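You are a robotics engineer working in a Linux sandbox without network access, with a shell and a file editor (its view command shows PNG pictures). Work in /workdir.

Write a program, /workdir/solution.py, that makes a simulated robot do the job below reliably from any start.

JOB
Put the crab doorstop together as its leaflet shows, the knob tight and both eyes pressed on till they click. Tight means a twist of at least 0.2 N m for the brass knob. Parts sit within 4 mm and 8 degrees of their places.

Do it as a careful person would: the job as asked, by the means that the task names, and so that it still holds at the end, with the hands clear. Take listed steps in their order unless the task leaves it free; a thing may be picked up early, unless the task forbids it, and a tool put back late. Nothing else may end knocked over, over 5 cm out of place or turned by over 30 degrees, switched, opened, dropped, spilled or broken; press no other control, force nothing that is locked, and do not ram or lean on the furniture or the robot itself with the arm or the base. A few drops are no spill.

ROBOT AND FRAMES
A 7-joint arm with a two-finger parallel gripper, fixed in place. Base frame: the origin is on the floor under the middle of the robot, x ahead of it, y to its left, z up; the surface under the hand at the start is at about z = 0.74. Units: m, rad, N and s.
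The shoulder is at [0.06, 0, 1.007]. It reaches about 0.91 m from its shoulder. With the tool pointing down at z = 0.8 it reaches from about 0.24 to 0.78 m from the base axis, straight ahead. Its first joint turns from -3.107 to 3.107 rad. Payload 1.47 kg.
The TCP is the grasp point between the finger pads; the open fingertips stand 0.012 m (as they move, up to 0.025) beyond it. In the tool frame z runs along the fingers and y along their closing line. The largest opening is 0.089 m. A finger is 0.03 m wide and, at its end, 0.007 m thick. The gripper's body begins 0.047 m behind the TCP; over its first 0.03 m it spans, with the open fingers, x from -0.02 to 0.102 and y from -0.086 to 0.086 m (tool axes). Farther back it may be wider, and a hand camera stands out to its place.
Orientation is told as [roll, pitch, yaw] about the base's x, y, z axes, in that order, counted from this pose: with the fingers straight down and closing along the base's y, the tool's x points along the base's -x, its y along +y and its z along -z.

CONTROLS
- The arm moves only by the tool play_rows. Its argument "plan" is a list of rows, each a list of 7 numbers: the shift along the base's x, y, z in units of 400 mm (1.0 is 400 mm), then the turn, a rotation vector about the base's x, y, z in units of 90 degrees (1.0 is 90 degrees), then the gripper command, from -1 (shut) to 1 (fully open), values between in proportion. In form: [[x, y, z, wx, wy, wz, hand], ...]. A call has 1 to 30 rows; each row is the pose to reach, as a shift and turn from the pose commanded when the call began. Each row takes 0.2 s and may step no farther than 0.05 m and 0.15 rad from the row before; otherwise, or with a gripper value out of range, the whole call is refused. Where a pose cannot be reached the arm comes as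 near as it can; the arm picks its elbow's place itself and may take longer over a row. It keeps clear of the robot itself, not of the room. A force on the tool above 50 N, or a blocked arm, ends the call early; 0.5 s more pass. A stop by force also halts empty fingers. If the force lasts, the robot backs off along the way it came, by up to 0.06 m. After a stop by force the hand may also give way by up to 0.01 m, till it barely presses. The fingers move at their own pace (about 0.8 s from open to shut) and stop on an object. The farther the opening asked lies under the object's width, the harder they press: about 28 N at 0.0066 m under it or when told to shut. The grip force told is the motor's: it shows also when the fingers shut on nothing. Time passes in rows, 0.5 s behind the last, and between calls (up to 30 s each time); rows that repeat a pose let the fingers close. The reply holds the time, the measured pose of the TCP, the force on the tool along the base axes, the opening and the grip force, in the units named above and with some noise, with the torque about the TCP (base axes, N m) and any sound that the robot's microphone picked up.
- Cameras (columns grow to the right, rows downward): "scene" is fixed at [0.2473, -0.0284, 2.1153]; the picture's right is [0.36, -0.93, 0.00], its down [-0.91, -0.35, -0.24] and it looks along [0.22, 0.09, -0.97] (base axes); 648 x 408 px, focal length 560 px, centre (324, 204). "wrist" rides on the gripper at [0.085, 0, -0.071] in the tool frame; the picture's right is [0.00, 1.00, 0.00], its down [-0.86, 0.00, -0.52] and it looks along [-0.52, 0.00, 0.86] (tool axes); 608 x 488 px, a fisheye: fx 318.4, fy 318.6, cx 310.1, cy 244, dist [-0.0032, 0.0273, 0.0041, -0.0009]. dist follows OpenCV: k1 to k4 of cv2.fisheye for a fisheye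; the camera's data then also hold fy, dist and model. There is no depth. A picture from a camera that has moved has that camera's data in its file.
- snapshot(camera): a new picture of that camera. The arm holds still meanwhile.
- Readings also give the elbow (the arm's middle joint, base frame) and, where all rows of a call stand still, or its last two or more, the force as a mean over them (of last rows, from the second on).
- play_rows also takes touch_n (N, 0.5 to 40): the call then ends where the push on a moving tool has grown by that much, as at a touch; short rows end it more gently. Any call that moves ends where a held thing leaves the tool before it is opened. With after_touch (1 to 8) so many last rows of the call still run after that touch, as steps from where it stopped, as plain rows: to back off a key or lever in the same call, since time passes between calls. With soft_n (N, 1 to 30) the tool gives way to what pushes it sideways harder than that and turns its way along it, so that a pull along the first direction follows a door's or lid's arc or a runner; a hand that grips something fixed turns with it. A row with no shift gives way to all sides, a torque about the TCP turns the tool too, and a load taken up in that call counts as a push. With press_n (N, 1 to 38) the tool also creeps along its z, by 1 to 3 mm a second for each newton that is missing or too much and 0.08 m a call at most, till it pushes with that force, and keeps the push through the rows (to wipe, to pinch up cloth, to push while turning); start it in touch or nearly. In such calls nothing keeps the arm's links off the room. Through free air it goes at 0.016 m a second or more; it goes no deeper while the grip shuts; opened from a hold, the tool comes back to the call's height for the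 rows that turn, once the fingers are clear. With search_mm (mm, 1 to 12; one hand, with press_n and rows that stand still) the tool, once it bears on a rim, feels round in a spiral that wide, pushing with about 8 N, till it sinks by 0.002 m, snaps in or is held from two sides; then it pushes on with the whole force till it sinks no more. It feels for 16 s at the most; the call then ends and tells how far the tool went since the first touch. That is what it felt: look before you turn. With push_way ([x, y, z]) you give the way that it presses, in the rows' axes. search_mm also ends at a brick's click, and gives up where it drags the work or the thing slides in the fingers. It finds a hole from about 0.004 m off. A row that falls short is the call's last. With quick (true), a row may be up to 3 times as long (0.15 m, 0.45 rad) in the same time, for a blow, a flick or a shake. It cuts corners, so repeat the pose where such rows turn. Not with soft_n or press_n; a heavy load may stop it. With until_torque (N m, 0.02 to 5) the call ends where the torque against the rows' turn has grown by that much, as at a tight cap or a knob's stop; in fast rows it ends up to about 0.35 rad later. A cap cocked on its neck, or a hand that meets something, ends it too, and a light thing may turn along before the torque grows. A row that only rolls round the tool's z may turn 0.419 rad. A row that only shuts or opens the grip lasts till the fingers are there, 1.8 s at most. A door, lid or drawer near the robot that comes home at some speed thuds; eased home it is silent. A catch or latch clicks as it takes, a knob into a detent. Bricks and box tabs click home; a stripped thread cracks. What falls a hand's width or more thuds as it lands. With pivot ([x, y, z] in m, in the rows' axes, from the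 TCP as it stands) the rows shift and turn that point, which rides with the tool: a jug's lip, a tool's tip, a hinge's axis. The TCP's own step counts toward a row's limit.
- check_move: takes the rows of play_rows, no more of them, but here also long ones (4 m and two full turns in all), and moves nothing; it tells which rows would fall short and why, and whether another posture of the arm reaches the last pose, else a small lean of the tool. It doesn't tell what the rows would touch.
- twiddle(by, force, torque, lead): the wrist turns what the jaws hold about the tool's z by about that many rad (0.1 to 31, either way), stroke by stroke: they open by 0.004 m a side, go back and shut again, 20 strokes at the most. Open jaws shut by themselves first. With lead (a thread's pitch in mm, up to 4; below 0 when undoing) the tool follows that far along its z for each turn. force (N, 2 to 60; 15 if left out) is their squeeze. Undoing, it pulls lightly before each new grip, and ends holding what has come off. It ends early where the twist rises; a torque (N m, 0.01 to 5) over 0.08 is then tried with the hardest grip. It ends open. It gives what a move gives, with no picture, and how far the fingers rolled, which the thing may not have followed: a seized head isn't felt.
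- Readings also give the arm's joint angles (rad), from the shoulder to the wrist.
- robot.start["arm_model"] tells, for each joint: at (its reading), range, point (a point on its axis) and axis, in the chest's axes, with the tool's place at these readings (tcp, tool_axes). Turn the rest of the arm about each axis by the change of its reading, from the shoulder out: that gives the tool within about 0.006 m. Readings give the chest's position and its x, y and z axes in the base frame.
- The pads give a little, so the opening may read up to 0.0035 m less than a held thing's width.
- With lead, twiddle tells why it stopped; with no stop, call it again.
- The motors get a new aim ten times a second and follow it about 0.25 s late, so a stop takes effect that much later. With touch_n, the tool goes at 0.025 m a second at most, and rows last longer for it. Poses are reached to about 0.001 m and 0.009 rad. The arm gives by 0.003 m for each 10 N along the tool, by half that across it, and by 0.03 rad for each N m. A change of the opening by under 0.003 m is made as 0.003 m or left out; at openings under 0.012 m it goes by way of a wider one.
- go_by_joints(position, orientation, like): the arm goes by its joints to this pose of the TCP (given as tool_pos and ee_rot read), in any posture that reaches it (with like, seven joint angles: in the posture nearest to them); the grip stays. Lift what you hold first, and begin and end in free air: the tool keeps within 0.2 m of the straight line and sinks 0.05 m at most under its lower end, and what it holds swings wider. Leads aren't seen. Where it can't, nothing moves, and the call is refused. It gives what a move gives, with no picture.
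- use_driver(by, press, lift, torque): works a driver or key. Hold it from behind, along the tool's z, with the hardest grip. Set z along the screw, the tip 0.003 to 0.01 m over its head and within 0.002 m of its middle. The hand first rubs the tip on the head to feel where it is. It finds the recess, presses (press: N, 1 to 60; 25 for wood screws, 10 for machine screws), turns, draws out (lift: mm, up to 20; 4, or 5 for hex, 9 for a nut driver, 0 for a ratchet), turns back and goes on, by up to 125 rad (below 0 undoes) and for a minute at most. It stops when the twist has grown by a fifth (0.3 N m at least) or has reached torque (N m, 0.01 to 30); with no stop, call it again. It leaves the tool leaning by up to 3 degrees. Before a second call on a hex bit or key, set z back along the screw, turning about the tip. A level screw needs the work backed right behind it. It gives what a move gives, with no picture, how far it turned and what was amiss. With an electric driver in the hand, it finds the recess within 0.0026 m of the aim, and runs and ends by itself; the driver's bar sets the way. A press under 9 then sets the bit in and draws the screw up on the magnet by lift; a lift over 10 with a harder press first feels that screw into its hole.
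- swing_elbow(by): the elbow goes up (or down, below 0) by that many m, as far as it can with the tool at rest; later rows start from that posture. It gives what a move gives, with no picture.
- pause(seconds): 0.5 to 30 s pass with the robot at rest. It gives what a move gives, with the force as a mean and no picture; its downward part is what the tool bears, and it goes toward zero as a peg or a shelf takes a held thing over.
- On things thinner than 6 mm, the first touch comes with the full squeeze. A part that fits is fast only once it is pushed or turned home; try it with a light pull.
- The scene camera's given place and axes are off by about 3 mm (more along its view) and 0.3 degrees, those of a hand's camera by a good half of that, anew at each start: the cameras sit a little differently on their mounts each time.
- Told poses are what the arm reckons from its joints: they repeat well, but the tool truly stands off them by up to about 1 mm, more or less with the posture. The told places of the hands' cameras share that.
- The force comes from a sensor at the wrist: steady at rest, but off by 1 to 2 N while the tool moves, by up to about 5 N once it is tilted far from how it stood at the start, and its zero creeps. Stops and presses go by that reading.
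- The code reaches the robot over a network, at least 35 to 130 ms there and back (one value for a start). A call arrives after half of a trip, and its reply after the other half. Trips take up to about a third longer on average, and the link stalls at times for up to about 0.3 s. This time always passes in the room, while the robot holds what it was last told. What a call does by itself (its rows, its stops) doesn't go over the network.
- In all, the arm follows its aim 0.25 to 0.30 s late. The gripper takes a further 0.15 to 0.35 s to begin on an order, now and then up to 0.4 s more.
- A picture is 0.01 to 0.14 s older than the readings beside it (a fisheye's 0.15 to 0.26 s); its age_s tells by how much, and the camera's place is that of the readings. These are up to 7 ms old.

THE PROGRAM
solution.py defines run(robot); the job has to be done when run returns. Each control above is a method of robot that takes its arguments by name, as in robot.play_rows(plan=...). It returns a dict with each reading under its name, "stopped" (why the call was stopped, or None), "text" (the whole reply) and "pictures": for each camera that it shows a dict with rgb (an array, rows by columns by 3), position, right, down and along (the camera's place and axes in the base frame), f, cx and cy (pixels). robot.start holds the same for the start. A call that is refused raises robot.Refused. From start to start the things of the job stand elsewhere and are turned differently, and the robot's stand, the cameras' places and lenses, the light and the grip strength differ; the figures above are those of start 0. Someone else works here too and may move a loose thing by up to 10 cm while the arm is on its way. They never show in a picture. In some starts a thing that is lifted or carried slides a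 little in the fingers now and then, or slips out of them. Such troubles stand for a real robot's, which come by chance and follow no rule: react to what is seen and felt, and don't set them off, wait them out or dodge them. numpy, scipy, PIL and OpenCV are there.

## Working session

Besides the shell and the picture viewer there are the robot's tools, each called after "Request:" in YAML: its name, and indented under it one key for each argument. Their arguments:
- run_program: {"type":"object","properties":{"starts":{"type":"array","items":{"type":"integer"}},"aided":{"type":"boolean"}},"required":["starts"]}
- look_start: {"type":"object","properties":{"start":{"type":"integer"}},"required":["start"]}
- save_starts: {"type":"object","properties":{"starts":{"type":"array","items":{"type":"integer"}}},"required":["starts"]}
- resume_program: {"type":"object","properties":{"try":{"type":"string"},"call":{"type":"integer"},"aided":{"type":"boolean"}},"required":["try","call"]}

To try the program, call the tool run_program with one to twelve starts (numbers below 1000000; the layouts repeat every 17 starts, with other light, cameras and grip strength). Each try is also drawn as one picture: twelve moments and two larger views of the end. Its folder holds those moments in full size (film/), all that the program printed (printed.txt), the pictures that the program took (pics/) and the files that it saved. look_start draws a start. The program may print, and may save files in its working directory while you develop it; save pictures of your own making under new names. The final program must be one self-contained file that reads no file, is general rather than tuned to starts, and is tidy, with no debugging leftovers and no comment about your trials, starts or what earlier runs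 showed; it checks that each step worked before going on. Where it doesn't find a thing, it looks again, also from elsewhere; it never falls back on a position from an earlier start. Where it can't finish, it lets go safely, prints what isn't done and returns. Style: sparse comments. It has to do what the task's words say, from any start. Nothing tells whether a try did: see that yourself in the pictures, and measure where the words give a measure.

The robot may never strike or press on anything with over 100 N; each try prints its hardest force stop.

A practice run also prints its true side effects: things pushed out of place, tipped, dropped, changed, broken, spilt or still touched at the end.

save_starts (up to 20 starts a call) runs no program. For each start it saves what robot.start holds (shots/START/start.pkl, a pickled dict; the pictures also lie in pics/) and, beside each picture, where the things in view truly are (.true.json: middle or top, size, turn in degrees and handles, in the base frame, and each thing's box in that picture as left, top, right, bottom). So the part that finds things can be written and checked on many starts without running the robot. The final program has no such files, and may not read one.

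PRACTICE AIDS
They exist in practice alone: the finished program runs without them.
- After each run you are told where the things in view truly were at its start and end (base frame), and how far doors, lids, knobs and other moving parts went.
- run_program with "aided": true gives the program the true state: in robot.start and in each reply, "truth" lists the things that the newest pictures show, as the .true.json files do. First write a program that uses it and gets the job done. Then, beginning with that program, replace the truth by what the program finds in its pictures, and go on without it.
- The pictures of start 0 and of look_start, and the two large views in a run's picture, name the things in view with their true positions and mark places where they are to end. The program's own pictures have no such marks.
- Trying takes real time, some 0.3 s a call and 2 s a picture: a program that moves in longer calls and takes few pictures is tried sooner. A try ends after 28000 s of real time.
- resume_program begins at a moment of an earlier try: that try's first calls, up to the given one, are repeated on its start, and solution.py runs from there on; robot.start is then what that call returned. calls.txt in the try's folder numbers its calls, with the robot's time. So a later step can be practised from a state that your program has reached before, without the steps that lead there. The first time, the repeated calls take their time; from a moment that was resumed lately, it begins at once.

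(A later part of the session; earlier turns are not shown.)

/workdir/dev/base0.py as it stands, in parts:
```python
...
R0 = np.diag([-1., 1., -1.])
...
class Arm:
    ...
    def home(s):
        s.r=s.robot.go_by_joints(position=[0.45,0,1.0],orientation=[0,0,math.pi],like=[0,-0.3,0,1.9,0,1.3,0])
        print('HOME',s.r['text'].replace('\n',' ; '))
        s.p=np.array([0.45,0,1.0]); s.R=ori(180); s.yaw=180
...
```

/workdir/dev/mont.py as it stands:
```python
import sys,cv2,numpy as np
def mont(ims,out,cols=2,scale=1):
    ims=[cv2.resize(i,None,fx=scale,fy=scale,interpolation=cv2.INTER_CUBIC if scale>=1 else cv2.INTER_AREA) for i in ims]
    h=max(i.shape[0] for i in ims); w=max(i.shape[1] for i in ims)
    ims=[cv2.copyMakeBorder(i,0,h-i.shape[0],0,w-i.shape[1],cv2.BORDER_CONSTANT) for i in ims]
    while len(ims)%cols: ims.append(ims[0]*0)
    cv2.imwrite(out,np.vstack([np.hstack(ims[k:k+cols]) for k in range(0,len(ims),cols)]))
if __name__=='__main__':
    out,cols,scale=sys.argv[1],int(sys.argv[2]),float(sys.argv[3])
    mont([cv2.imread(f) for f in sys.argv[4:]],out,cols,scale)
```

View /workdir/v/a.png

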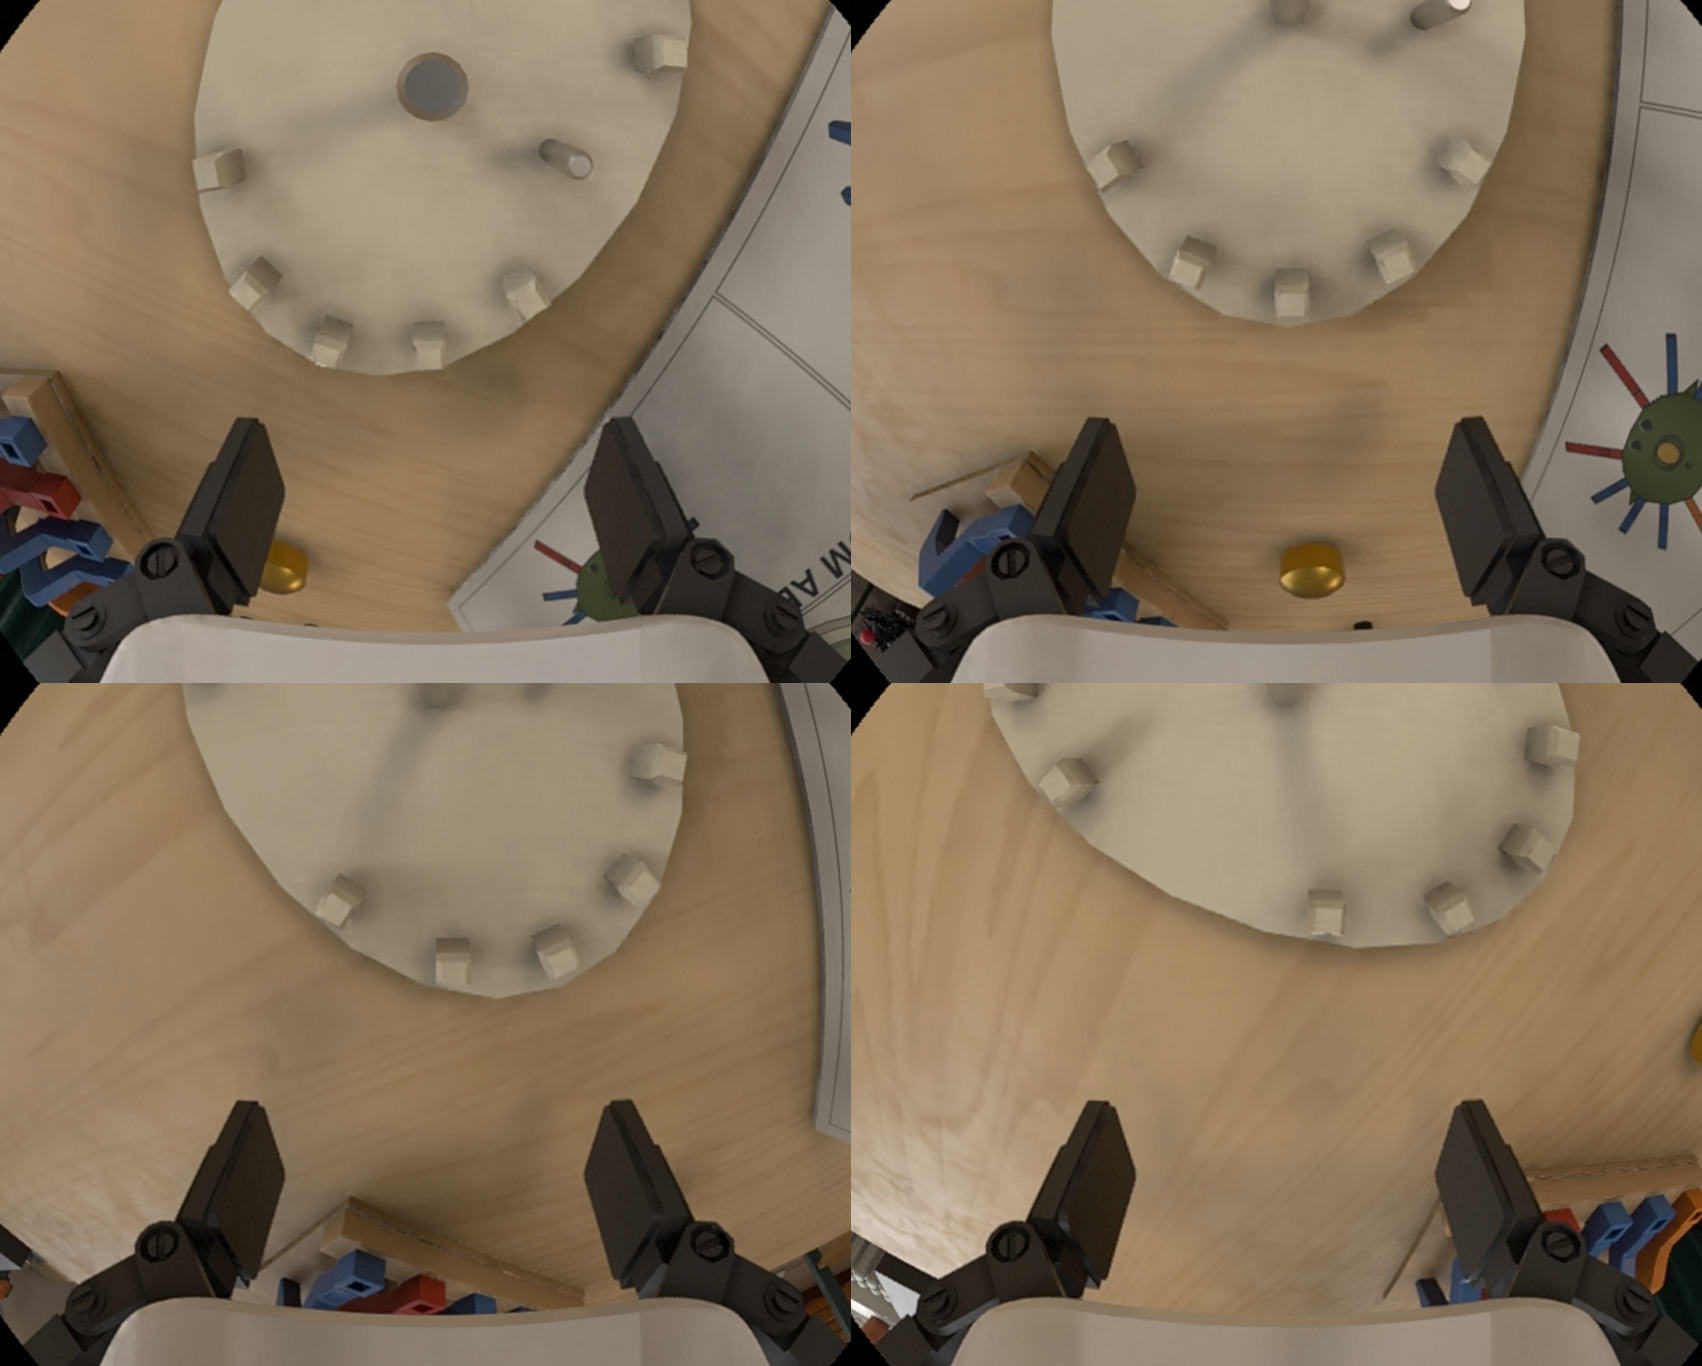

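View /workdir/v/b.png

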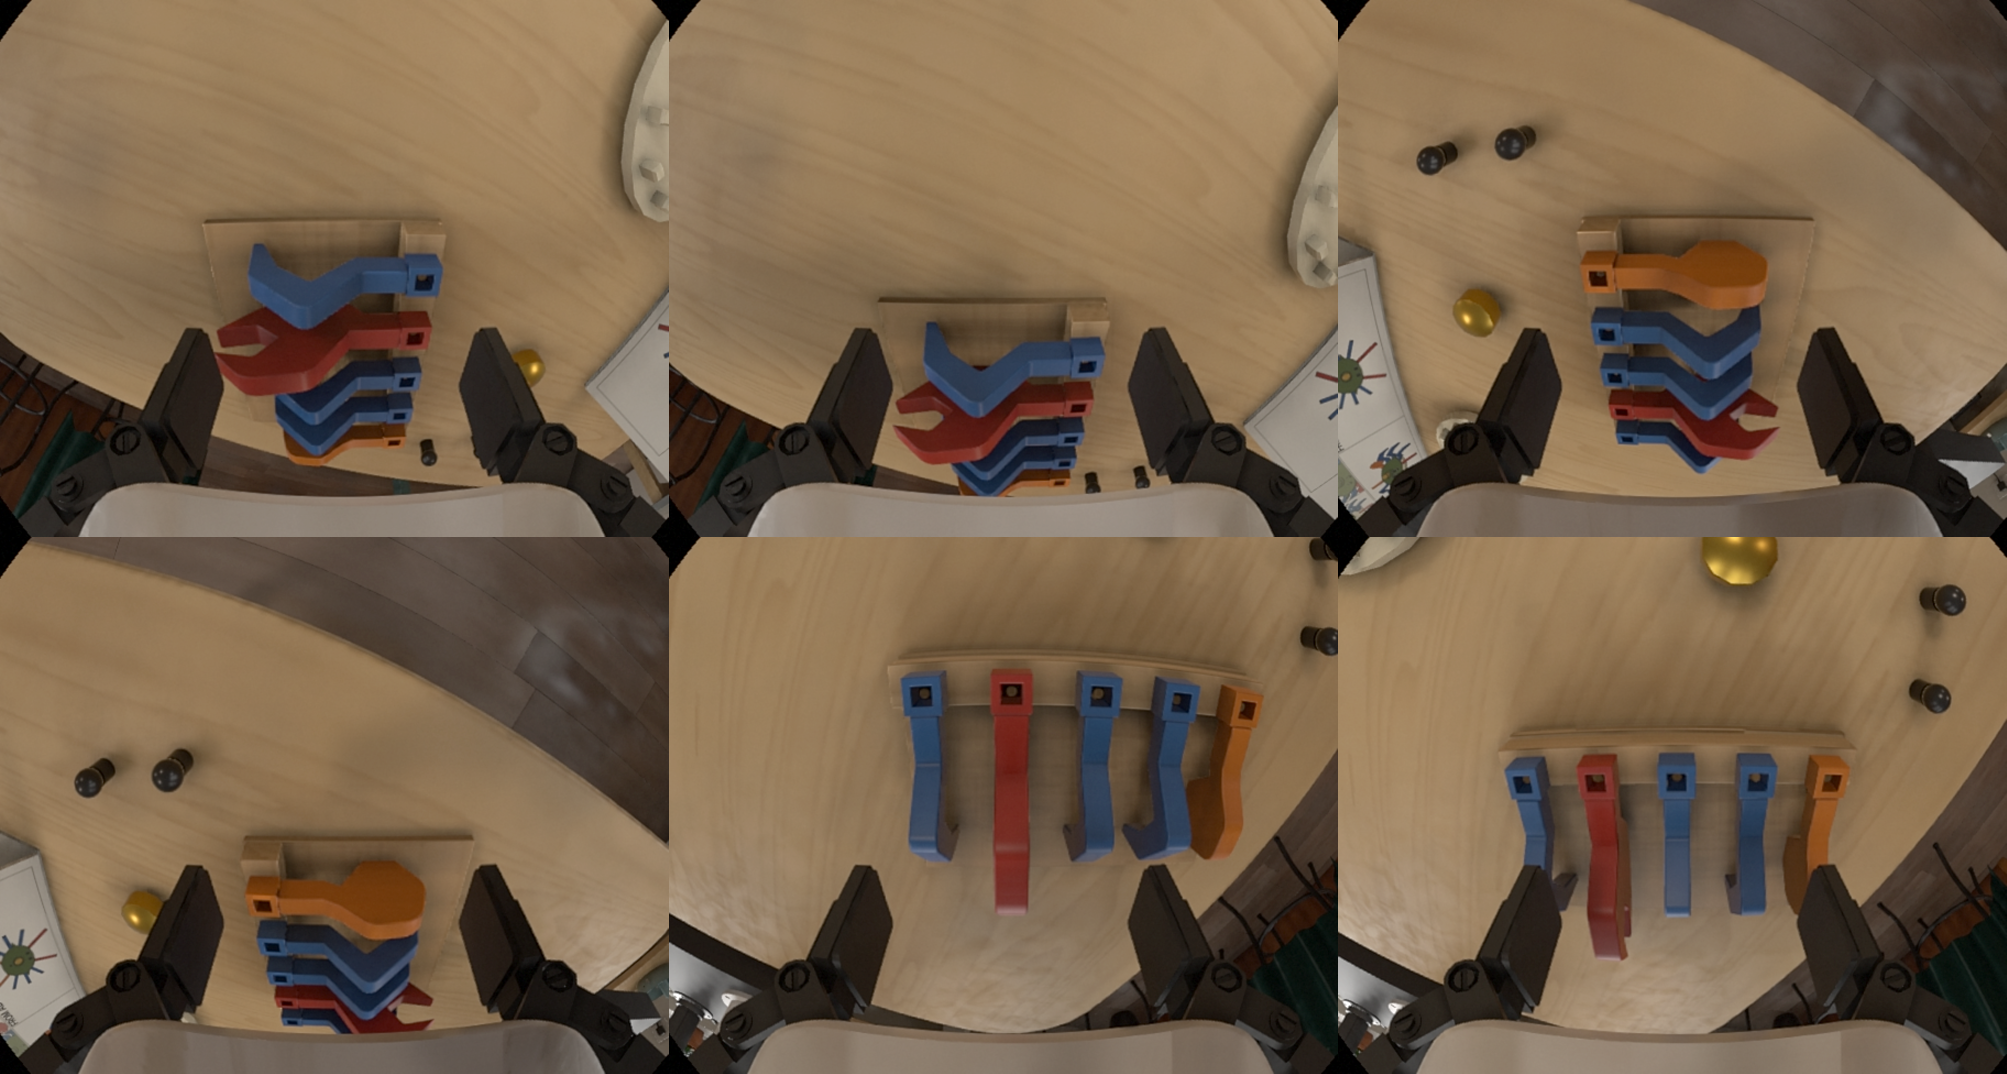

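```bash
cd /workdir; cat > dev/geo.py <<'EOF'
import pickle,numpy as np,cv2,sys,math
from scipy.spatial.transform import Rotation as Rot
from mont import mont
np.set_printoptions(precision=4, suppress=True, linewidth=200)
class Cam:
    def __init__(s,pic,corr=None):
        s.rgb=pic['rgb']; s.p0=np.array(pic['position'],float)
        M=np.array([pic['right'],pic['down'],pic['along']],float).T
        U,_,V=np.linalg.svd(M); s.R0=U@V
        s.f=np.array([pic['f'],pic.get('fy',pic['f'])]); s.c=np.array([pic['cx'],pic['cy']],float)
        s.k=np.array(pic['dist']) if pic.get('model')=='fisheye' else None
        s.set(np.zeros(6) if corr is None else corr)
    def set(s,c):
        s.p=s.p0+s.R0@c[:3]; s.R=s.R0@Rot.from_rotvec(c[3:6]).as_matrix(); return s
    def proj(s,P):
        Q=(np.asarray(P)-s.p)@s.R
        if s.k is None: return Q[...,:2]/Q[...,2:]*s.f+s.c
        r=np.hypot(Q[...,0],Q[...,1])+1e-12; t=np.arctan2(r,Q[...,2]); t2=t*t
        d=t*(1+t2*(s.k[0]+t2*(s.k[1]+t2*(s.k[2]+t2*s.k[3]))))
        return Q[...,:2]*(d/r)[...,None]*s.f+s.c
    def ray(s,uv):
        x=(np.asarray(uv,float)-s.c)/s.f
        if s.k is None:
            v=np.concatenate([x,np.ones_like(x[...,:1])],-1); v/=np.linalg.norm(v,axis=-1,keepdims=True)
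        else:
            d=np.linalg.norm(x,axis=-1)+1e-12; t=d.copy()
            for _ in range(12):
                t2=t*t; t=d/(1+t2*(s.k[0]+t2*(s.k[1]+t2*(s.k[2]+t2*s.k[3]))))
            v=np.concatenate([x*(np.sin(t)/d)[...,None],np.cos(t)[...,None]],-1)
        return v@s.R.T
    def onz(s,uv,z):
        v=s.ray(uv); return s.p+v*((z-s.p[2])/v[...,2])[...,None]
    def plane(s,o,ex,ey,xr,yr,res):
        xs=np.arange(xr[0],xr[1],res); ys=np.arange(yr[1],yr[0],-res)
        P=np.asarray(o)+xs[None,:,None]*np.asarray(ex)+ys[:,None,None]*np.asarray(ey)
        uv=s.proj(P).astype(np.float32)
        return cv2.remap(s.rgb,uv[...,0],uv[...,1],cv2.INTER_CUBIC)
def load(run,tag=None,corr=None):
    L=pickle.load(open(f'/workdir/runs/{run}/log.pkl','rb'))
    return [Cam(r['pictures'][c],corr if c=='wrist' else None) for t,c,r in L if tag is None or t==tag or (isinstance(tag,tuple) and t in tag)]
def gam(im,g=0.75): return np.ascontiguousarray((255*(im[...,::-1]/255.)**g).astype(np.uint8))
def stretch(im,lo=1,hi=99.7):
    a,b=np.percentile(im,[lo,hi]); return np.ascontiguousarray(np.clip((im[...,::-1]-a)*255./(b-a),0,255).astype(np.uint8))
def grid(im,xr,yr,res,step=0.01):
    im=im.copy(); ov=im.copy()
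    for x in np.arange(math.ceil(xr[0]/step),xr[1]/step):
        c=int(round((x*step-xr[0])/res)); cv2.line(ov,(c,0),(c,im.shape[0]),(255,255,255),1); cv2.putText(im,str(int(round(x*step*1000))),(c+1,10),0,0.35,(0,255,255));cv2.putText(ov,str(int(round(x*step*1000))),(c+1,10),0,0.35,(0,255,255))
    for y in np.arange(math.ceil(yr[0]/step),yr[1]/step):
        r=int(round((yr[1]-y*step)/res)); cv2.line(ov,(0,r),(im.shape[1],r),(255,255,255),1); cv2.putText(im,str(int(round(y*step*1000))),(1,r-1),0,0.35,(0,255,255));cv2.putText(ov,str(int(round(y*step*1000))),(1,r-1),0,0.35,(0,255,255))
    return cv2.addWeighted(im,0.75,ov,0.25,0)
EOF
cd dev; python3 - <<'EOF'
from geo import *
cs=load('003_start0','belly')
xr=(-0.09,0.09);yr=(-0.065,0.065);res=0.0002
out=[]
for z in (0.752,0.756,0.764,0.768):
    ims=[c.plane([0.72,0.04,z],[0,-1,0],[1,0,0],xr,yr,res).astype(float) for c in cs]
    out.append(grid(stretch(np.mean(ims,0)),xr,yr,res))
mont(out,'../v/a.png',2,1)
EOF
```

```text
(no output)
```

View /workdir/v/a.png

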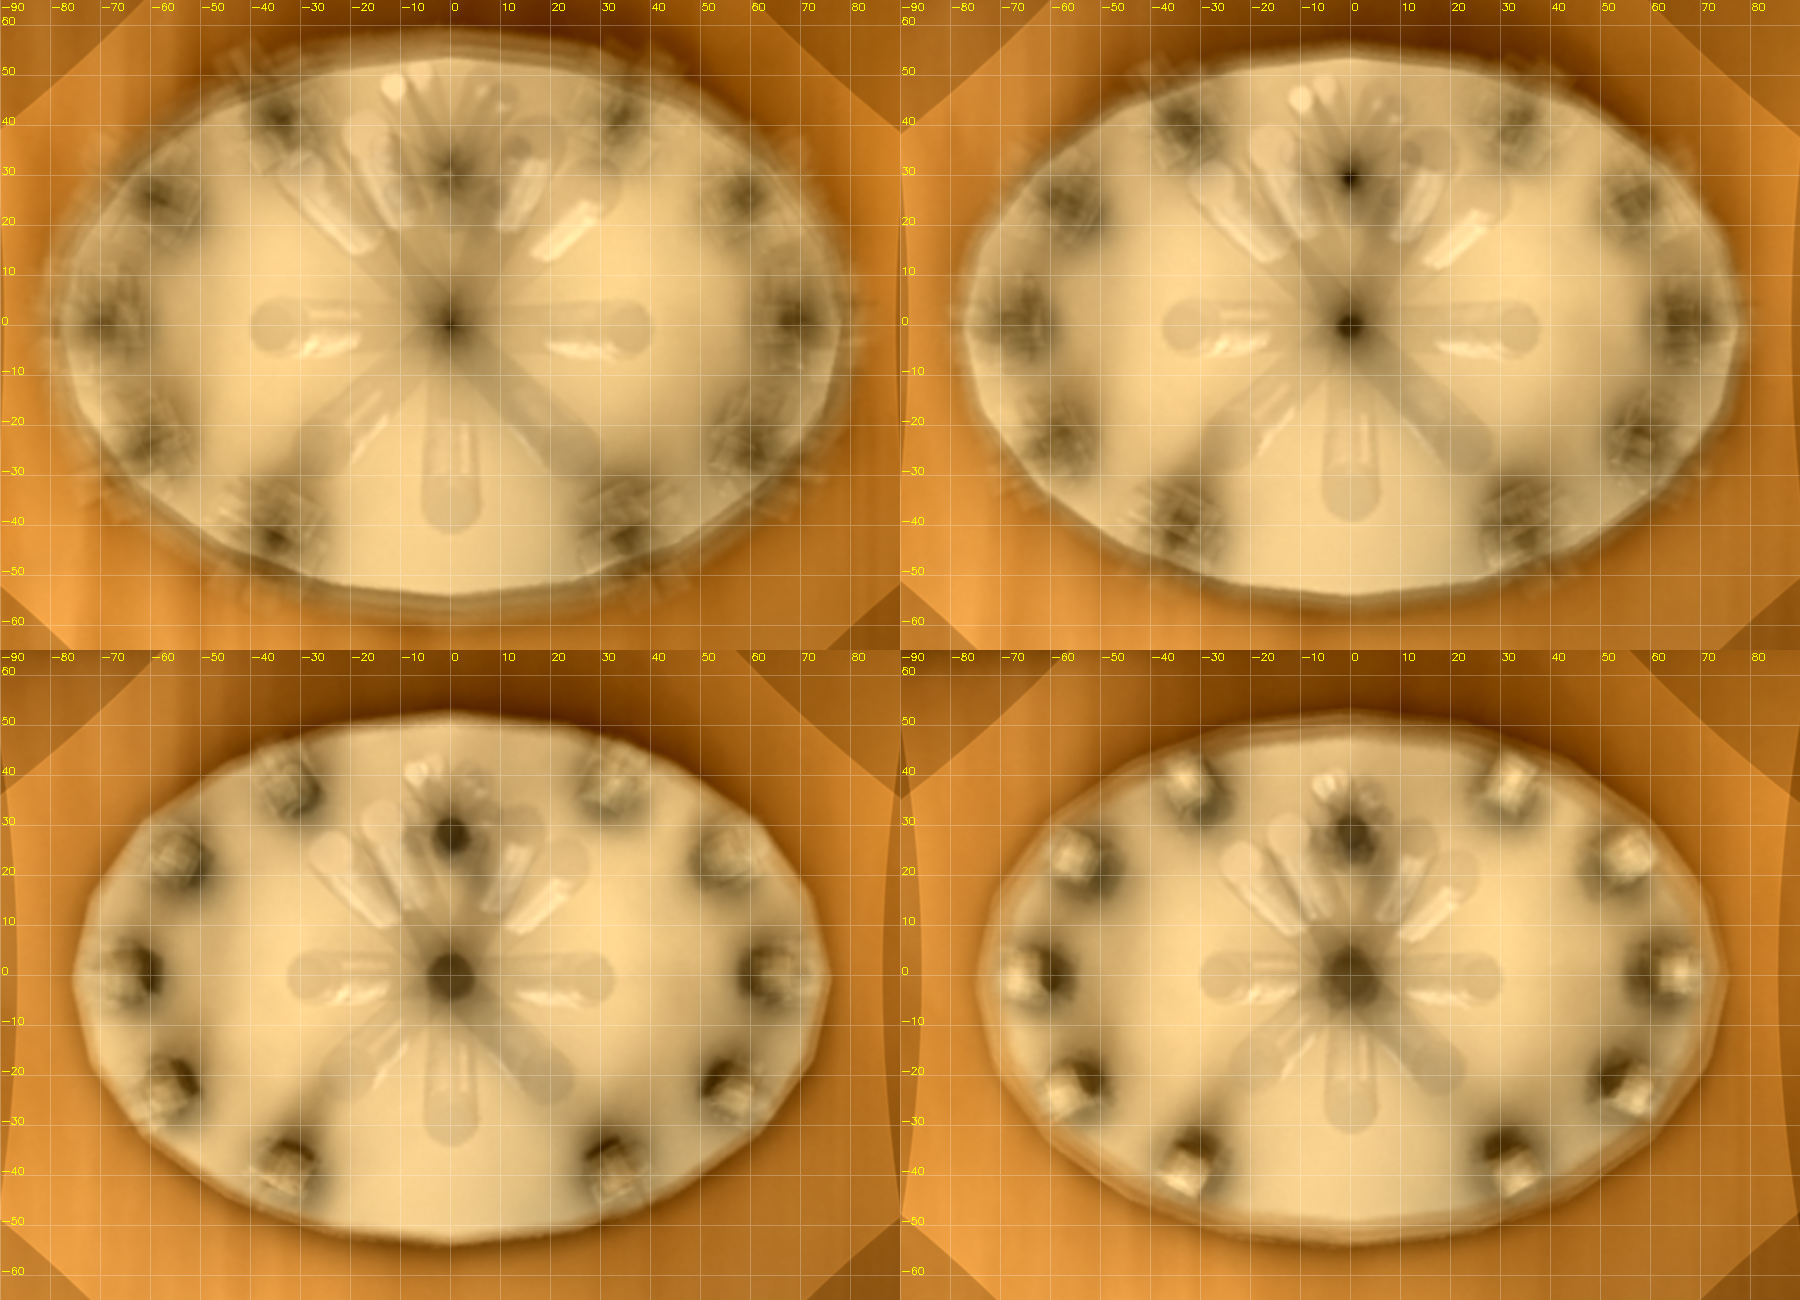

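```bash
cd /workdir/dev; cat > fit0.py <<'EOF'
from geo import *
from scipy.optimize import least_squares
MM=1e-3; D=math.pi/180
def rz(a): c,s=math.cos(a),math.sin(a); return np.array([[c,-s,0],[s,c,0],[0,0,1.]])
class Shape:
    def __init__(s,E=None,smooth=None,solids=(),tag=None):
        s.E=np.zeros((0,4,3)) if E is None else np.array(E,float); s.smooth=np.zeros(len(s.E),bool) if smooth is None else np.array(smooth,bool); s.solids=list(solids)
        s.tag=np.array(['']*len(s.E),object) if tag is None else np.array(tag,object)
    def __add__(s,o): return Shape(np.concatenate([s.E,o.E]),np.r_[s.smooth,o.smooth],s.solids+o.solids,np.r_[s.tag,o.tag])
    def at(s,t,R=np.eye(3)):
        E=s.E@R.T; E[:,:2]+=t
        return Shape(E,s.smooth,[(n@R.T,d+(n@R.T)@np.asarray(t,float)) for n,d in s.solids],s.tag)
def loft(bot,top,parts='tbv',round_=False,tag='',hole=False,cut=1):
    bot=np.array(bot,float); top=np.array(top,float); n=len(bot); nx=np.roll(np.arange(n),-1)
    N=np.cross(bot[nx]-bot+top[nx]-top,top-bot); N/=np.linalg.norm(N,axis=1)[:,None]
    up=np.cross(top[1]-top[0],top[2]-top[1]); up/=np.linalg.norm(up)
    sol=[(np.vstack([N,up,-up]),np.r_[(N*bot).sum(1),up@top[0],-up@bot[0]])]
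    if hole: N=-N; sol=[]
    E=[];sm=[];tg=[]
    for i in range(n):
        j=nx[i]
        for k in range(cut):
            f=lambda a,b:(a+(b-a)*k/cut,a+(b-a)*(k+1)/cut)
            if 't' in parts: E.append([*f(top[i],top[j]),N[i],up]); sm.append(0); tg.append(tag+'t')
            if 'b' in parts: E.append([*f(bot[i],bot[j]),N[i],N[i]]); sm.append(0); tg.append(tag+'b')
        if 'v' in parts: E.append([bot[j],top[j],N[i],N[j]]); sm.append(round_); tg.append(tag+'v')
    return Shape(np.array(E).reshape(-1,4,3),sm,sol,tg)
def ring(a,b,z,n,ph=0):
    t=np.arange(n)*2*math.pi/n+ph; return np.c_[a*np.cos(t),b*np.sin(t),np.full(n,z)]
def sq(a,b,z): return np.array([[a,-b,z],[a,b,z],[-a,b,z],[-a,-b,z]])
def hidden(P,eye,solids,eps=0.25e-3):
    out=np.zeros(len(P),bool); V=eye-P
    for n,d in solids:
        a=d-eps-P@n.T; b=V@n.T
        with np.errstate(divide='ignore',invalid='ignore'): t=a/b
        lo=np.where(b<0,t,0).max(1); hi=np.where(b>0,t,1).min(1)
        out|=np.maximum(lo,0)<np.minimum(hi,1)
    return out
def measure(cam,sh,S,mask=None,extra=(),minlen=2.0):
    if not hasattr(cam,'img'): cam.img=cv2.GaussianBlur(cam.rgb.astype(np.float32),(0,0),0.5)
    E=sh.E; M=E[:,:2].mean(1); v=cam.p-M; v/=np.linalg.norm(v,axis=1)[:,None]
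    f1=(E[:,2]*v).sum(1); f2=(E[:,3]*v).sum(1)
    ok=np.where(sh.smooth,f1*f2<0,(np.maximum(f1,f2)>0.05)&(np.minimum(abs(f1),abs(f2))>0.12))
    idx=np.flatnonzero(ok); ts=np.linspace(0.18,0.82,7)
    P=E[idx,0,None]+(E[idx,1]-E[idx,0])[:,None]*ts[None,:,None]
    uv=cam.proj(P); t=uv[:,-1]-uv[:,0]; L=np.linalg.norm(t,axis=1); n=np.c_[-t[:,1],t[:,0]]/L[:,None]
    h,w=cam.rgb.shape[:2]
    ok=(L>minlen)&((uv>S+2)&(uv<[w-S-3,h-S-3])).all((1,2))
    ok&=~hidden(P[:,::3].reshape(-1,3),cam.p,list(sh.solids)+list(extra)).reshape(-1,3).any(1)
    ok&=(uv[...,1]<435).all(1)&(np.linalg.norm(uv-cam.c,axis=2)<345).all(1)
    if mask is not None:
        q=np.clip(uv.round().astype(int),0,[w-1,h-1]); ok&=~mask[q[...,1],q[...,0]].any(1)
    idx,uv,n,L=idx[ok],uv[ok],n[ok],L[ok]
    if not len(idx): return idx,uv[:,3],n,L
    o=np.arange(-S-1,S+1.01,0.25)
    G=(uv[:,:,None]+n[:,None,None]*o[None,None,:,None]).reshape(-1,len(o),2).astype(np.float32)
    pr=cv2.remap(cam.img,G[...,0],G[...,1],cv2.INTER_CUBIC).reshape(len(idx),7,len(o),3).mean(1)
    g=np.linalg.norm(pr[:,4:]-pr[:,:-4],axis=2); o=o[2:-2]
    pk=(g[:,1:-1]>g[:,:-2])&(g[:,1:-1]>=g[:,2:])
    sc=pk*g[:,1:-1]*np.exp(-0.5*(o[1:-1]/(0.8*S))**2); k=sc.argmax(1)+1; i=np.arange(len(k))
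    a,b,c=g[i,k-1],g[i,k],g[i,k+1]; off=o[k]+0.25*0.5*(a-c)/np.minimum(a-2*b+c,-1e-6)
    ok=(sc.max(1)>2)
    wt=np.sqrt(np.minimum(L,12)/12)*b/(b+8)
    return idx[ok],(uv[:,3]+n*off[:,None])[ok],n[ok],wt[ok]
def draw(cam,sh,box=None,scale=4,extra=(),meas=None):
    im=cv2.resize(gam(cam.rgb),None,fx=scale,fy=scale,interpolation=cv2.INTER_CUBIC)
    E=sh.E; M=E[:,:2].mean(1); v=cam.p-M
    f1=(E[:,2]*v).sum(1); f2=(E[:,3]*v).sum(1); ok=np.where(sh.smooth,f1*f2<0,np.maximum(f1,f2)>0)
    P=(E[ok,0,None]+(E[ok,1]-E[ok,0])[:,None]*np.linspace(0,1,6)[None,:,None]).reshape(-1,3)
    P=P[~hidden(P,cam.p,list(sh.solids)+list(extra))]; uv=cam.proj(P)
    for q in (uv+0.5)*scale-0.5: cv2.circle(im,tuple(int(x) for x in q.round()),1,(0,255,0),-1)
    if box is None: box=(*np.maximum(uv.min(0)-10,0),*(uv.max(0)+10))
    return im[int(box[1]*scale):int(box[3]*scale),int(box[0]*scale):int(box[2]*scale)]
def solve(cams,model,x0,free,scheds=(5,3,2,1.5,1.5),viewsig=0.3,verbose=True,masks=None,prior={}):
    x=dict(x0); names=list(free); nv=len(cams); dv=np.zeros((nv,3))
    def setup(x,dv):
        c=np.array([x.get('c%d'%i,0) for i in range(6)])*np.array([MM]*3+[D]*3)
        for k,cm in enumerate(cams): cm.set(c); cm.p=cm.p+dv[k]*MM
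        return model(x)
    for S in scheds:
        sh=setup(x,dv); ms=[measure(c,sh,S,None if masks is None else masks[k]) for k,c in enumerate(cams)]
        def res(z,raw=False):
            y=dict(x); y.update(zip(names,z)); d=z[len(names):].reshape(nv,3); sh=setup(y,d); M=sh.E[:,:2].mean(1)
            r=[((c.proj(M[i])-q)*n).sum(1)*(1 if raw else w/0.25) for c,(i,q,n,w) in zip(cams,ms)]
            if raw: return r
            return np.concatenate(r+[d.ravel()/viewsig]+[[(y[k]-x0[k])/prior.get(k,30) for k in names]])
        o=least_squares(res,np.r_[[x[k] for k in names],dv.ravel()],loss='cauchy',f_scale=max(1,S/2),diff_step=None,max_nfev=8)
        x.update(zip(names,o.x)); dv=o.x[len(names):].reshape(nv,3)
    r=np.concatenate(res(o.x,True)); sh=setup(x,dv); tg=np.concatenate([sh.tag[m[0]] for m in ms])
    if verbose:
        sd=np.sqrt(np.diag(np.linalg.pinv(o.jac.T@o.jac)))
        print(' '.join(f'{k}={x[k]:.2f}({s:.2f})' for k,s in zip(names,sd)))
        print(' '.join(f'{t}:{(tg==t).sum()}/{np.median(abs(r[tg==t])):.2f}' for t in sorted(set(tg)))); print('dv',dv.round(2).tolist())
    return x,sh
EOF
cat > f_belly.py <<'EOF'
from fit0 import *
cs=load('003_start0',('belly','bellyclose'))
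def model(x):
    m=lambda k:x[k]*MM
    sh=loft(ring(m('a'),m('b'),m('zp')-0.004,20),ring(m('a'),m('b'),m('zp'),20),'t',tag='pl',cut=3)
    for i in range(5):
        for s in (1,-1):
            a=x['a%d'%i]*D
            sh=sh+loft(sq(m('h'),m('h'),m('zp')),sq(m('ht'),m('ht'),m('zt')),tag='peg').at([s*m('x%d'%i),m('y%d'%i),0],rz(a if s>0 else math.pi-a))
    sh=sh+loft(ring(m('rs'),m('rs'),m('zp'),16),ring(m('rs'),m('rs'),m('zs'),16),'v',True,'stud')
    sh=sh+loft(ring(m('rp'),m('rp'),m('zp'),16),ring(m('rp'),m('rp'),m('zpin'),16),'v',True,'pin').at([0,m('ypin'),0])
    return sh.at([m('X'),m('Y'),0.74],rz(x['yaw']*D))
x=dict(a=80,b=56,zp=20,zt=30,h=4,ht=4,rs=5,zs=68,rp=3,zpin=45,ypin=28,X=720,Y=40,yaw=-90,c0=0,c1=0,c2=0,c3=0,c4=0,c5=0)
for i,(px,py,a) in enumerate([(33,-39,-60),(56,-24,-25),(66,0,0),(56,24,28),(33,39,58)]): x.update({'x%d'%i:px,'y%d'%i:py,'a%d'%i:a})
x,sh=solve(cs,model,x,['zp','X','Y','yaw','c0','c1','c2','c3','c4','c5'],(8,5,3))
x,sh=solve(cs,model,x,[k for k in x if k not in('zs','zpin','a')],(4,3,2,2,1.5,1.5))
pickle.dump(x,open('belly.pkl','wb'))
mont([draw(cs[9],sh,(120,20,510,280),4),draw(cs[11],sh,(150,0,510,240),4)],'../v/a.png',1,1)
EOF
time python3 f_belly.py
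```

```text
zp=17.32(0.06) X=719.79(0.13) Y=40.10(0.13) yaw=-89.65(0.20) c0=0.07(0.23) c1=-0.47(0.18) c2=-3.94(0.14) c3=0.12(0.04) c4=0.13(0.11) c5=-0.25(0.18)
pegb:171/1.38 pegt:379/0.99 pegv:181/1.19 pinv:20/0.93 plt:609/0.10 studv:17/2.19
dv [[-0.69, 0.49, -1.08], [0.12, -0.29, 0.21], [0.42, 0.85, -0.28], [-0.13, 0.17, -0.04], [-0.01, 0.44, -0.08], [-0.13, -0.14, 0.04], [0.13, -0.09, 0.35], [0.11, -0.3, 0.77], [0.41, -0.39, 0.3], [-1.25, 0.84, -1.81], [-0.24, 1.12, -1.43], [0.04, 0.46, -1.08], [0.01, -0.3, -0.66], [0.64, -0.22, 0.16], [0.88, 0.15, 2.08], [-0.47, -0.05, 0.29], [-0.61, -0.28, -0.8]]
b=56.00(0.03) zp=15.03(16.84) zt=27.69(16.84) h=4.17(0.03) ht=2.88(0.01) rs=4.05(0.05) rp=2.99(0.04) ypin=30.07(0.07) X=719.80(0.14) Y=40.09(0.14) yaw=-89.55(0.22) c0=0.01(0.23) c1=-2.25(8.72) c2=-2.20(14.41) c3=-0.10(0.04) c4=0.16(0.11) c5=-0.30(0.19) x0=33.99(0.04) y0=-40.02(0.04) a0=-62.25(0.88) x1=56.90(0.07) y1=-22.23(0.05) a1=-11.94(1.74) x2=67.05(0.04) y2=1.10(0.05) a2=3.59(1.37) x3=57.01(0.04) y3=25.06(0.05) a3=27.87(1.45) x4=33.01(0.04) y4=40.06(0.04) a4=59.74(1.22)
pegb:207/0.22 pegt:374/0.16 pegv:205/0.76 pinv:23/0.12 plt:612/0.08 studv:18/0.12
dv [[-0.25, 0.48, -0.98], [0.15, -0.4, 0.09], [0.4, 0.82, -0.39], [-0.08, 0.02, -0.23], [-0.07, 0.34, -0.2], [0.04, -0.04, 0.04], [0.13, -0.09, 0.24], [0.02, -0.14, 0.6], [0.17, -0.19, 0.28], [-0.19, 1.64, 0.28], [-0.12, 0.81, -1.44], [0.07, 0.31, -0.93], [-0.04, -0.37, -0.4], [1.22, -0.36, 2.19], [0.7, 0.26, 2.12], [-0.58, 0.09, 0.39], [-0.63, -0.16, -0.72]]
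real	0m11.861s
user	0m17.038s
sys	0m0.148s
```

View /workdir/v/a.png

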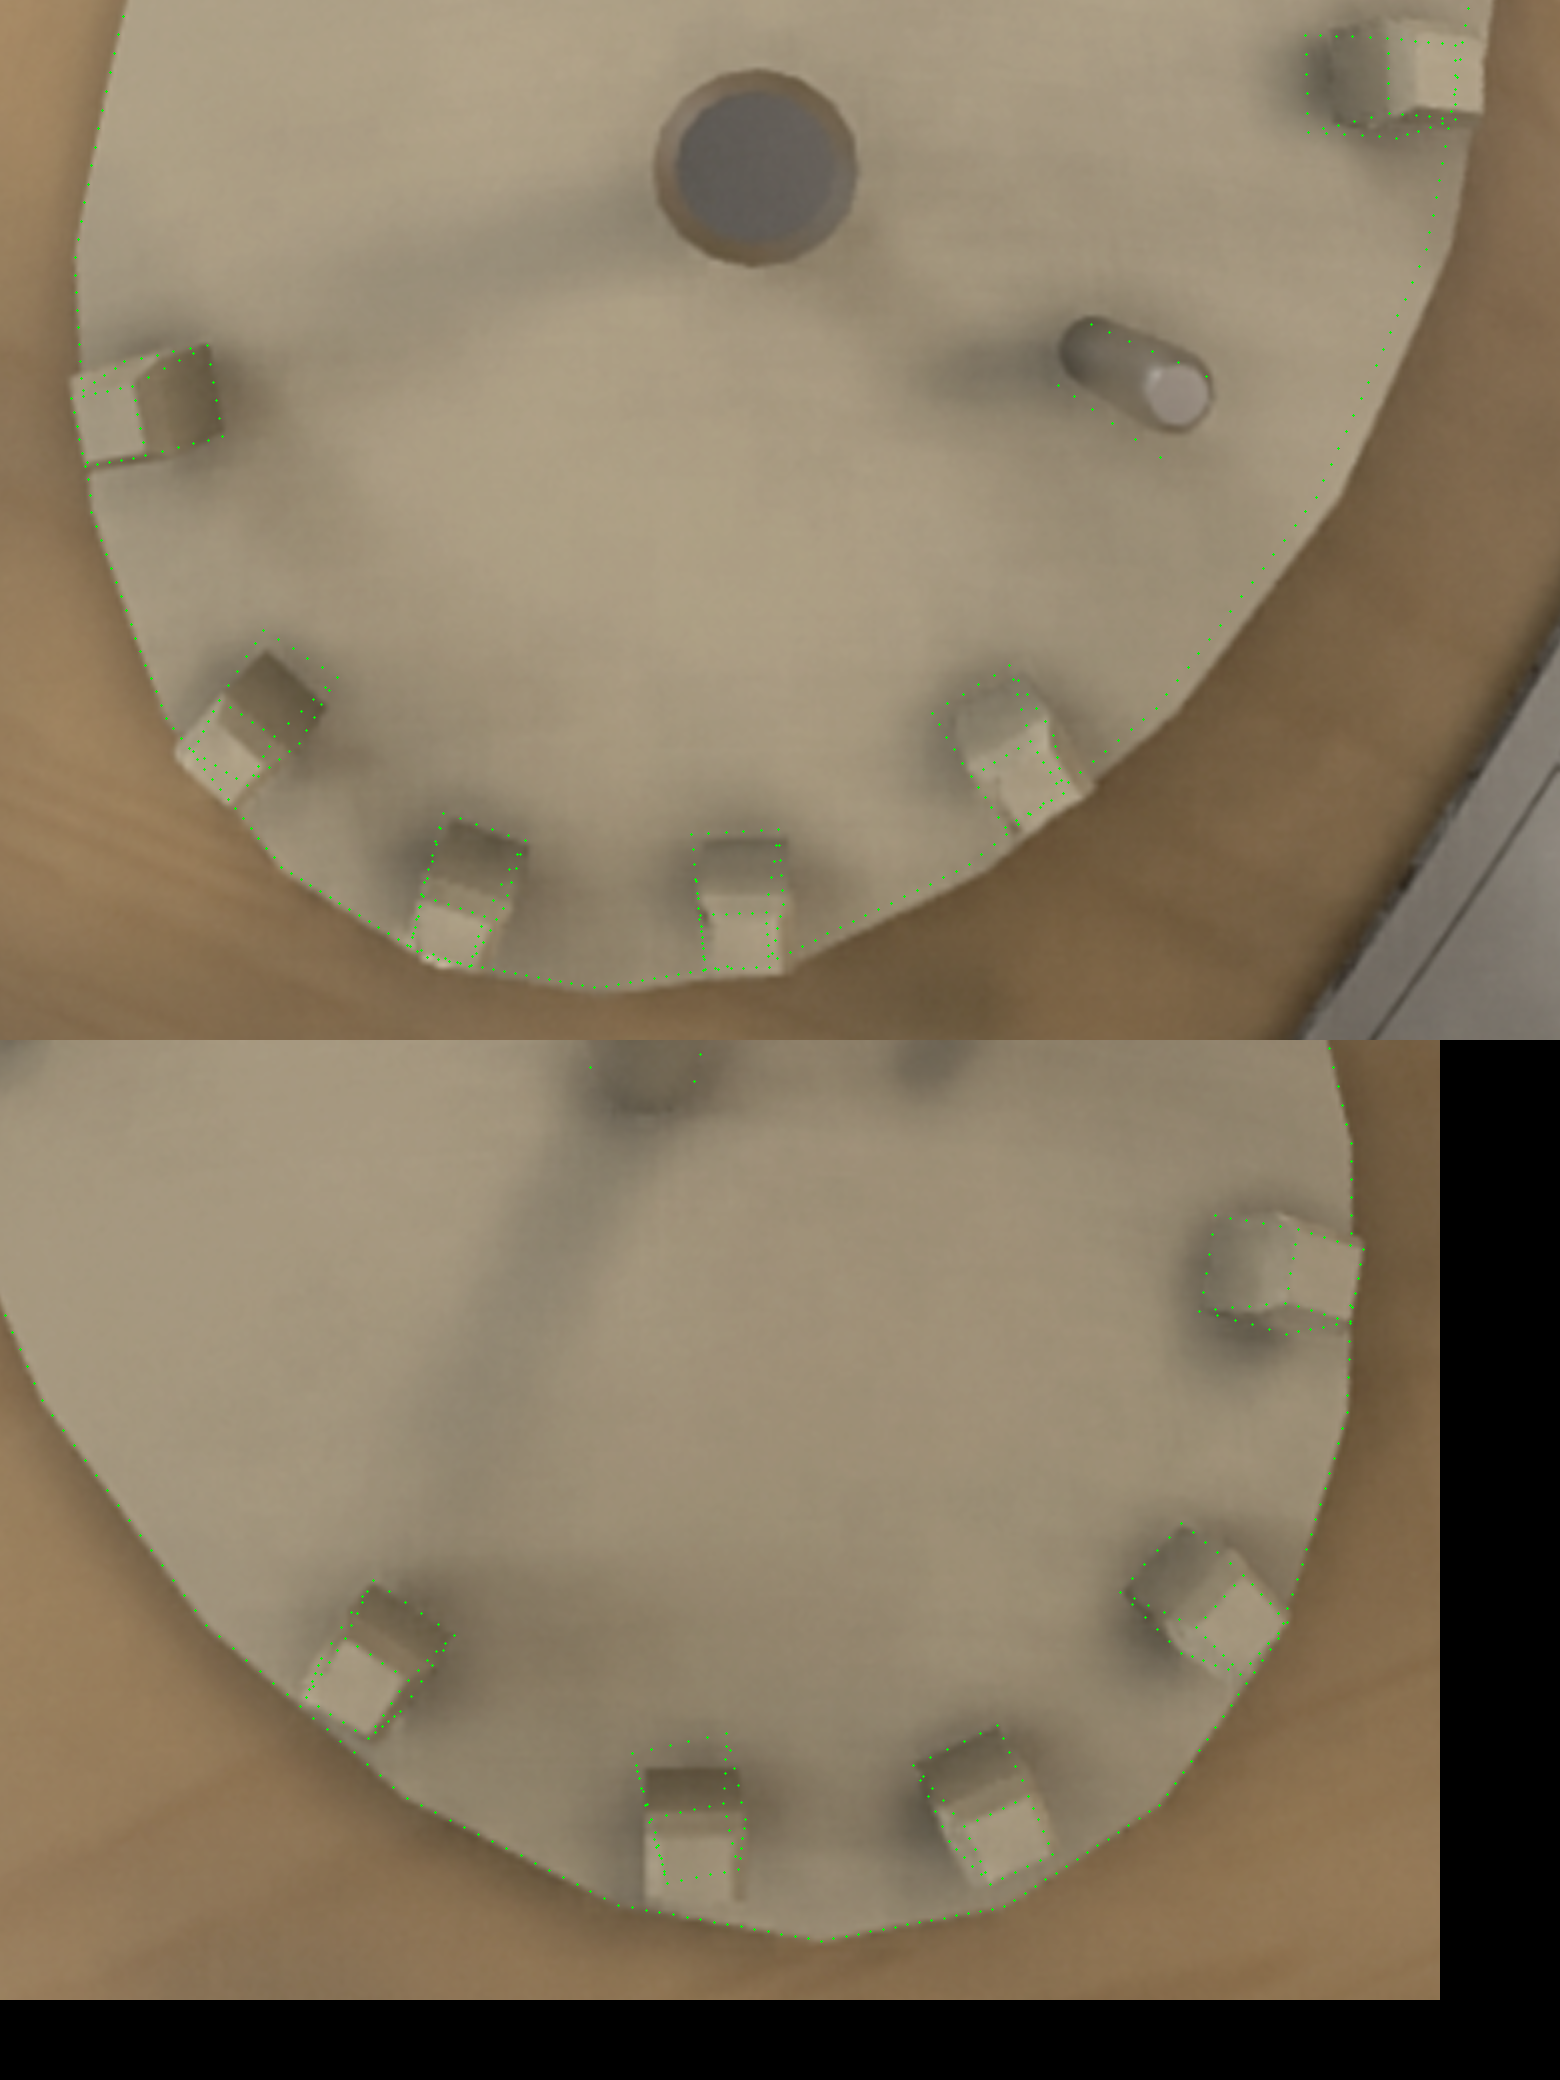

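```bash
cd /workdir/dev; cat > f_belly.py <<'EOF'
from fit0 import *
cs=load('003_start0',('belly','bellyclose'))
def model(x):
    m=lambda k:x[k]*MM
    sh=loft(ring(m('a'),m('b'),m('zp')-0.004,20),ring(m('a'),m('b'),m('zp'),20),'t',tag='pl',cut=3)
    for i in range(5):
        for s in (1,-1):
            a=x['a%d'%i]*D; z=m('zp')
            pg=loft(sq(m('h'),m('h'),z),sq(m('h'),m('h'),z+m('zc')),tag='peg')+loft(sq(m('h'),m('h'),z+m('zc')),sq(m('ht'),m('ht'),z+m('zt')),'t',tag='tip')
            sh=sh+pg.at([s*m('x%d'%i),m('y%d'%i),0],rz(a if s>0 else math.pi-a))
    sh=sh+loft(ring(m('rs'),m('rs'),m('zp'),16),ring(m('rs'),m('rs'),m('zs'),16),'v',True,'stud',)
    sh=sh+loft(ring(m('rs'),m('rs'),m('zs'),16),ring(m('rst'),m('rst'),m('zst'),16),'t',True,'studtip',)
    sh=sh+loft(ring(m('rp'),m('rp'),m('zp'),16),ring(m('rp'),m('rp'),m('zpin'),16),'v',True,'pin').at([0,m('ypin'),0])
    return sh.at([m('X'),m('Y'),0.74],rz(x['yaw']*D))
if __name__=='__main__':
  x=dict(a=80,b=56,zp=16,zc=9,zt=12.5,h=4,ht=3,rs=4,zs=68,zst=70,rst=3,rp=3,zpin=45,ypin=30,X=720,Y=40,yaw=-90,c0=0,c1=-1.5,c2=-3,c3=0,c4=0,c5=0)
  for i,(px,py,a) in enumerate([(34,-40,-60),(57,-25,-25),(67,0,0),(57,25,28),(33,40,58)]): x.update({'x%d'%i:px,'y%d'%i:py,'a%d'%i:a})
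  x,sh=solve(cs,model,x,['X','Y','yaw','c0','c1','c2','c3','c4','c5'],(8,5,3),viewsig=1)
  x,sh=solve(cs,model,x,[k for k in x if k not in('zs','zpin','a','zp')],(3,2,2,1.5,1.5),viewsig=1)
  pickle.dump(x,open('belly.pkl','wb'))
  mont([draw(cs[9],sh,(120,20,510,280),3),draw(cs[11],sh,(150,0,510,240),3),draw(cs[13],sh,(120,20,510,280),3),draw(cs[2],sh,None,3)],'../v/a.png',2,.8)
EOF
time python3 f_belly.py; grep PLAY ../runs/003_start0/printed.txt | sed -n 9,16p | cut -c1-130
```

```text
X=719.82(0.27) Y=40.00(0.27) yaw=-89.55(0.40) c0=0.06(0.35) c1=-1.88(0.29) c2=-2.82(0.30) c3=-0.06(0.02) c4=0.13(0.21) c5=-0.31(0.34)
pegb:173/0.45 pegt:248/1.03 pegv:177/0.53 pinv:23/0.09 plt:610/0.10 studtipt:60/0.19 studv:18/0.26 tipt:431/0.49
dv [[-0.45, 0.35, -0.86], [0.07, -0.47, 0.29], [0.41, 0.8, -0.23], [-0.03, 0.04, 0.01], [0.01, 0.31, -0.01], [-0.08, -0.21, 0.16], [0.19, -0.27, 0.43], [0.22, -0.32, 0.71], [0.32, -0.27, 0.4], [-0.96, 0.38, -1.71], [-0.1, 0.66, -1.2], [0.02, 0.1, -0.77], [-0.14, -0.62, -0.3], [1.08, -0.4, 2.26], [0.68, 0.21, 2.39], [-0.57, 0.07, 0.6], [-0.6, -0.22, -0.47]]
b=56.04(0.03) zc=10.41(0.06) zt=12.79(0.06) h=4.06(0.01) ht=2.85(0.01) rs=4.04(0.05) zst=70.22(0.14) rst=3.00(0.02) rp=3.00(0.04) ypin=30.06(0.07) X=719.77(0.29) Y=40.03(0.29) yaw=-89.59(0.43) c0=0.12(0.38) c1=-1.68(0.31) c2=-2.97(0.33) c3=-0.05(0.03) c4=0.11(0.23) c5=-0.27(0.37) x0=33.98(0.03) y0=-39.99(0.03) a0=-62.16(1.04) x1=58.19(0.05) y1=-24.62(0.05) a1=-31.09(1.24) x2=66.98(0.03) y2=1.04(0.04) a2=2.89(1.20) x3=56.97(0.03) y3=25.02(0.03) a3=27.77(1.22) x4=32.99(0.03) y4=40.02(0.04) a4=60.05(1.09)
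pegb:164/0.17 pegt:319/0.26 pegv:171/0.22 pinv:23/0.09 plt:590/0.07 studtipt:59/0.19 studv:18/0.18 tipt:399/0.16
dv [[-0.39, 0.41, -0.89], [0.07, -0.41, 0.25], [0.37, 0.81, -0.2], [-0.12, 0.03, -0.07], [-0.02, 0.33, -0.09], [-0.05, -0.18, 0.15], [0.11, -0.21, 0.41], [0.05, -0.23, 0.74], [0.25, -0.26, 0.39], [0.04, -0.01, -0.13], [-0.23, 0.81, -1.3], [-0.05, 0.32, -0.82], [-0.14, -0.38, -0.35], [1.22, -0.4, 2.3], [0.69, 0.19, 2.22], [-0.55, 0.01, 0.51], [-0.63, -0.27, -0.61]]
PLAY [0.7341 0.0259 0.835 ] {} | clock: 24.1 ; tool_pos: [0.7339, 0.0261, 0.8354] ; ee_rot: [0.0, -0.002, -0.785] ; ft_force: [-0.
PLAY [0.7381 0.0315 0.835 ] {} | clock: 25.5 ; tool_pos: [0.7381, 0.0315, 0.8348] ; ee_rot: [0.0, -0.002, -0.436] ; ft_force: [0.0
PLAY [ 0.758  -0.0416  0.835 ] {} | clock: 27.2 ; tool_pos: [0.7578, -0.0413, 0.8345] ; ee_rot: [-0.002, 0.0, -1.14] ; ft_force: [
PLAY [ 0.758  -0.0416  0.79  ] {} | clock: 28.3 ; tool_pos: [0.7581, -0.0421, 0.7905] ; ee_rot: [-0.002, -0.002, -1.136] ; ft_forc
PLAY [ 0.758  -0.0416  0.835 ] {} | clock: 29.1 ; tool_pos: [0.7571, -0.0409, 0.8337] ; ee_rot: [-0.004, 0.0, -1.136] ; ft_force: 
PLAY [ 0.72  -0.07   0.835] {} | clock: 30.6 ; tool_pos: [0.7196, -0.0705, 0.835] ; ee_rot: [0.002, 0.0, -1.571] ; ft_force: [0.3,
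PLAY [ 0.72 -0.07  0.79] {} | clock: 31.8 ; tool_pos: [0.7197, -0.0702, 0.7905] ; ee_rot: [0.002, -0.002, -1.569] ; ft_force: [0.2
PLAY [ 0.72  -0.07   0.835] {} | clock: 33.4 ; tool_pos: [0.7194, -0.0701, 0.8331] ; ee_rot: [0.0, 0.0, -1.569] ; ft_force: [0.0, 
real	0m23.543s
user	0m28.639s
sys	0m0.196s
```

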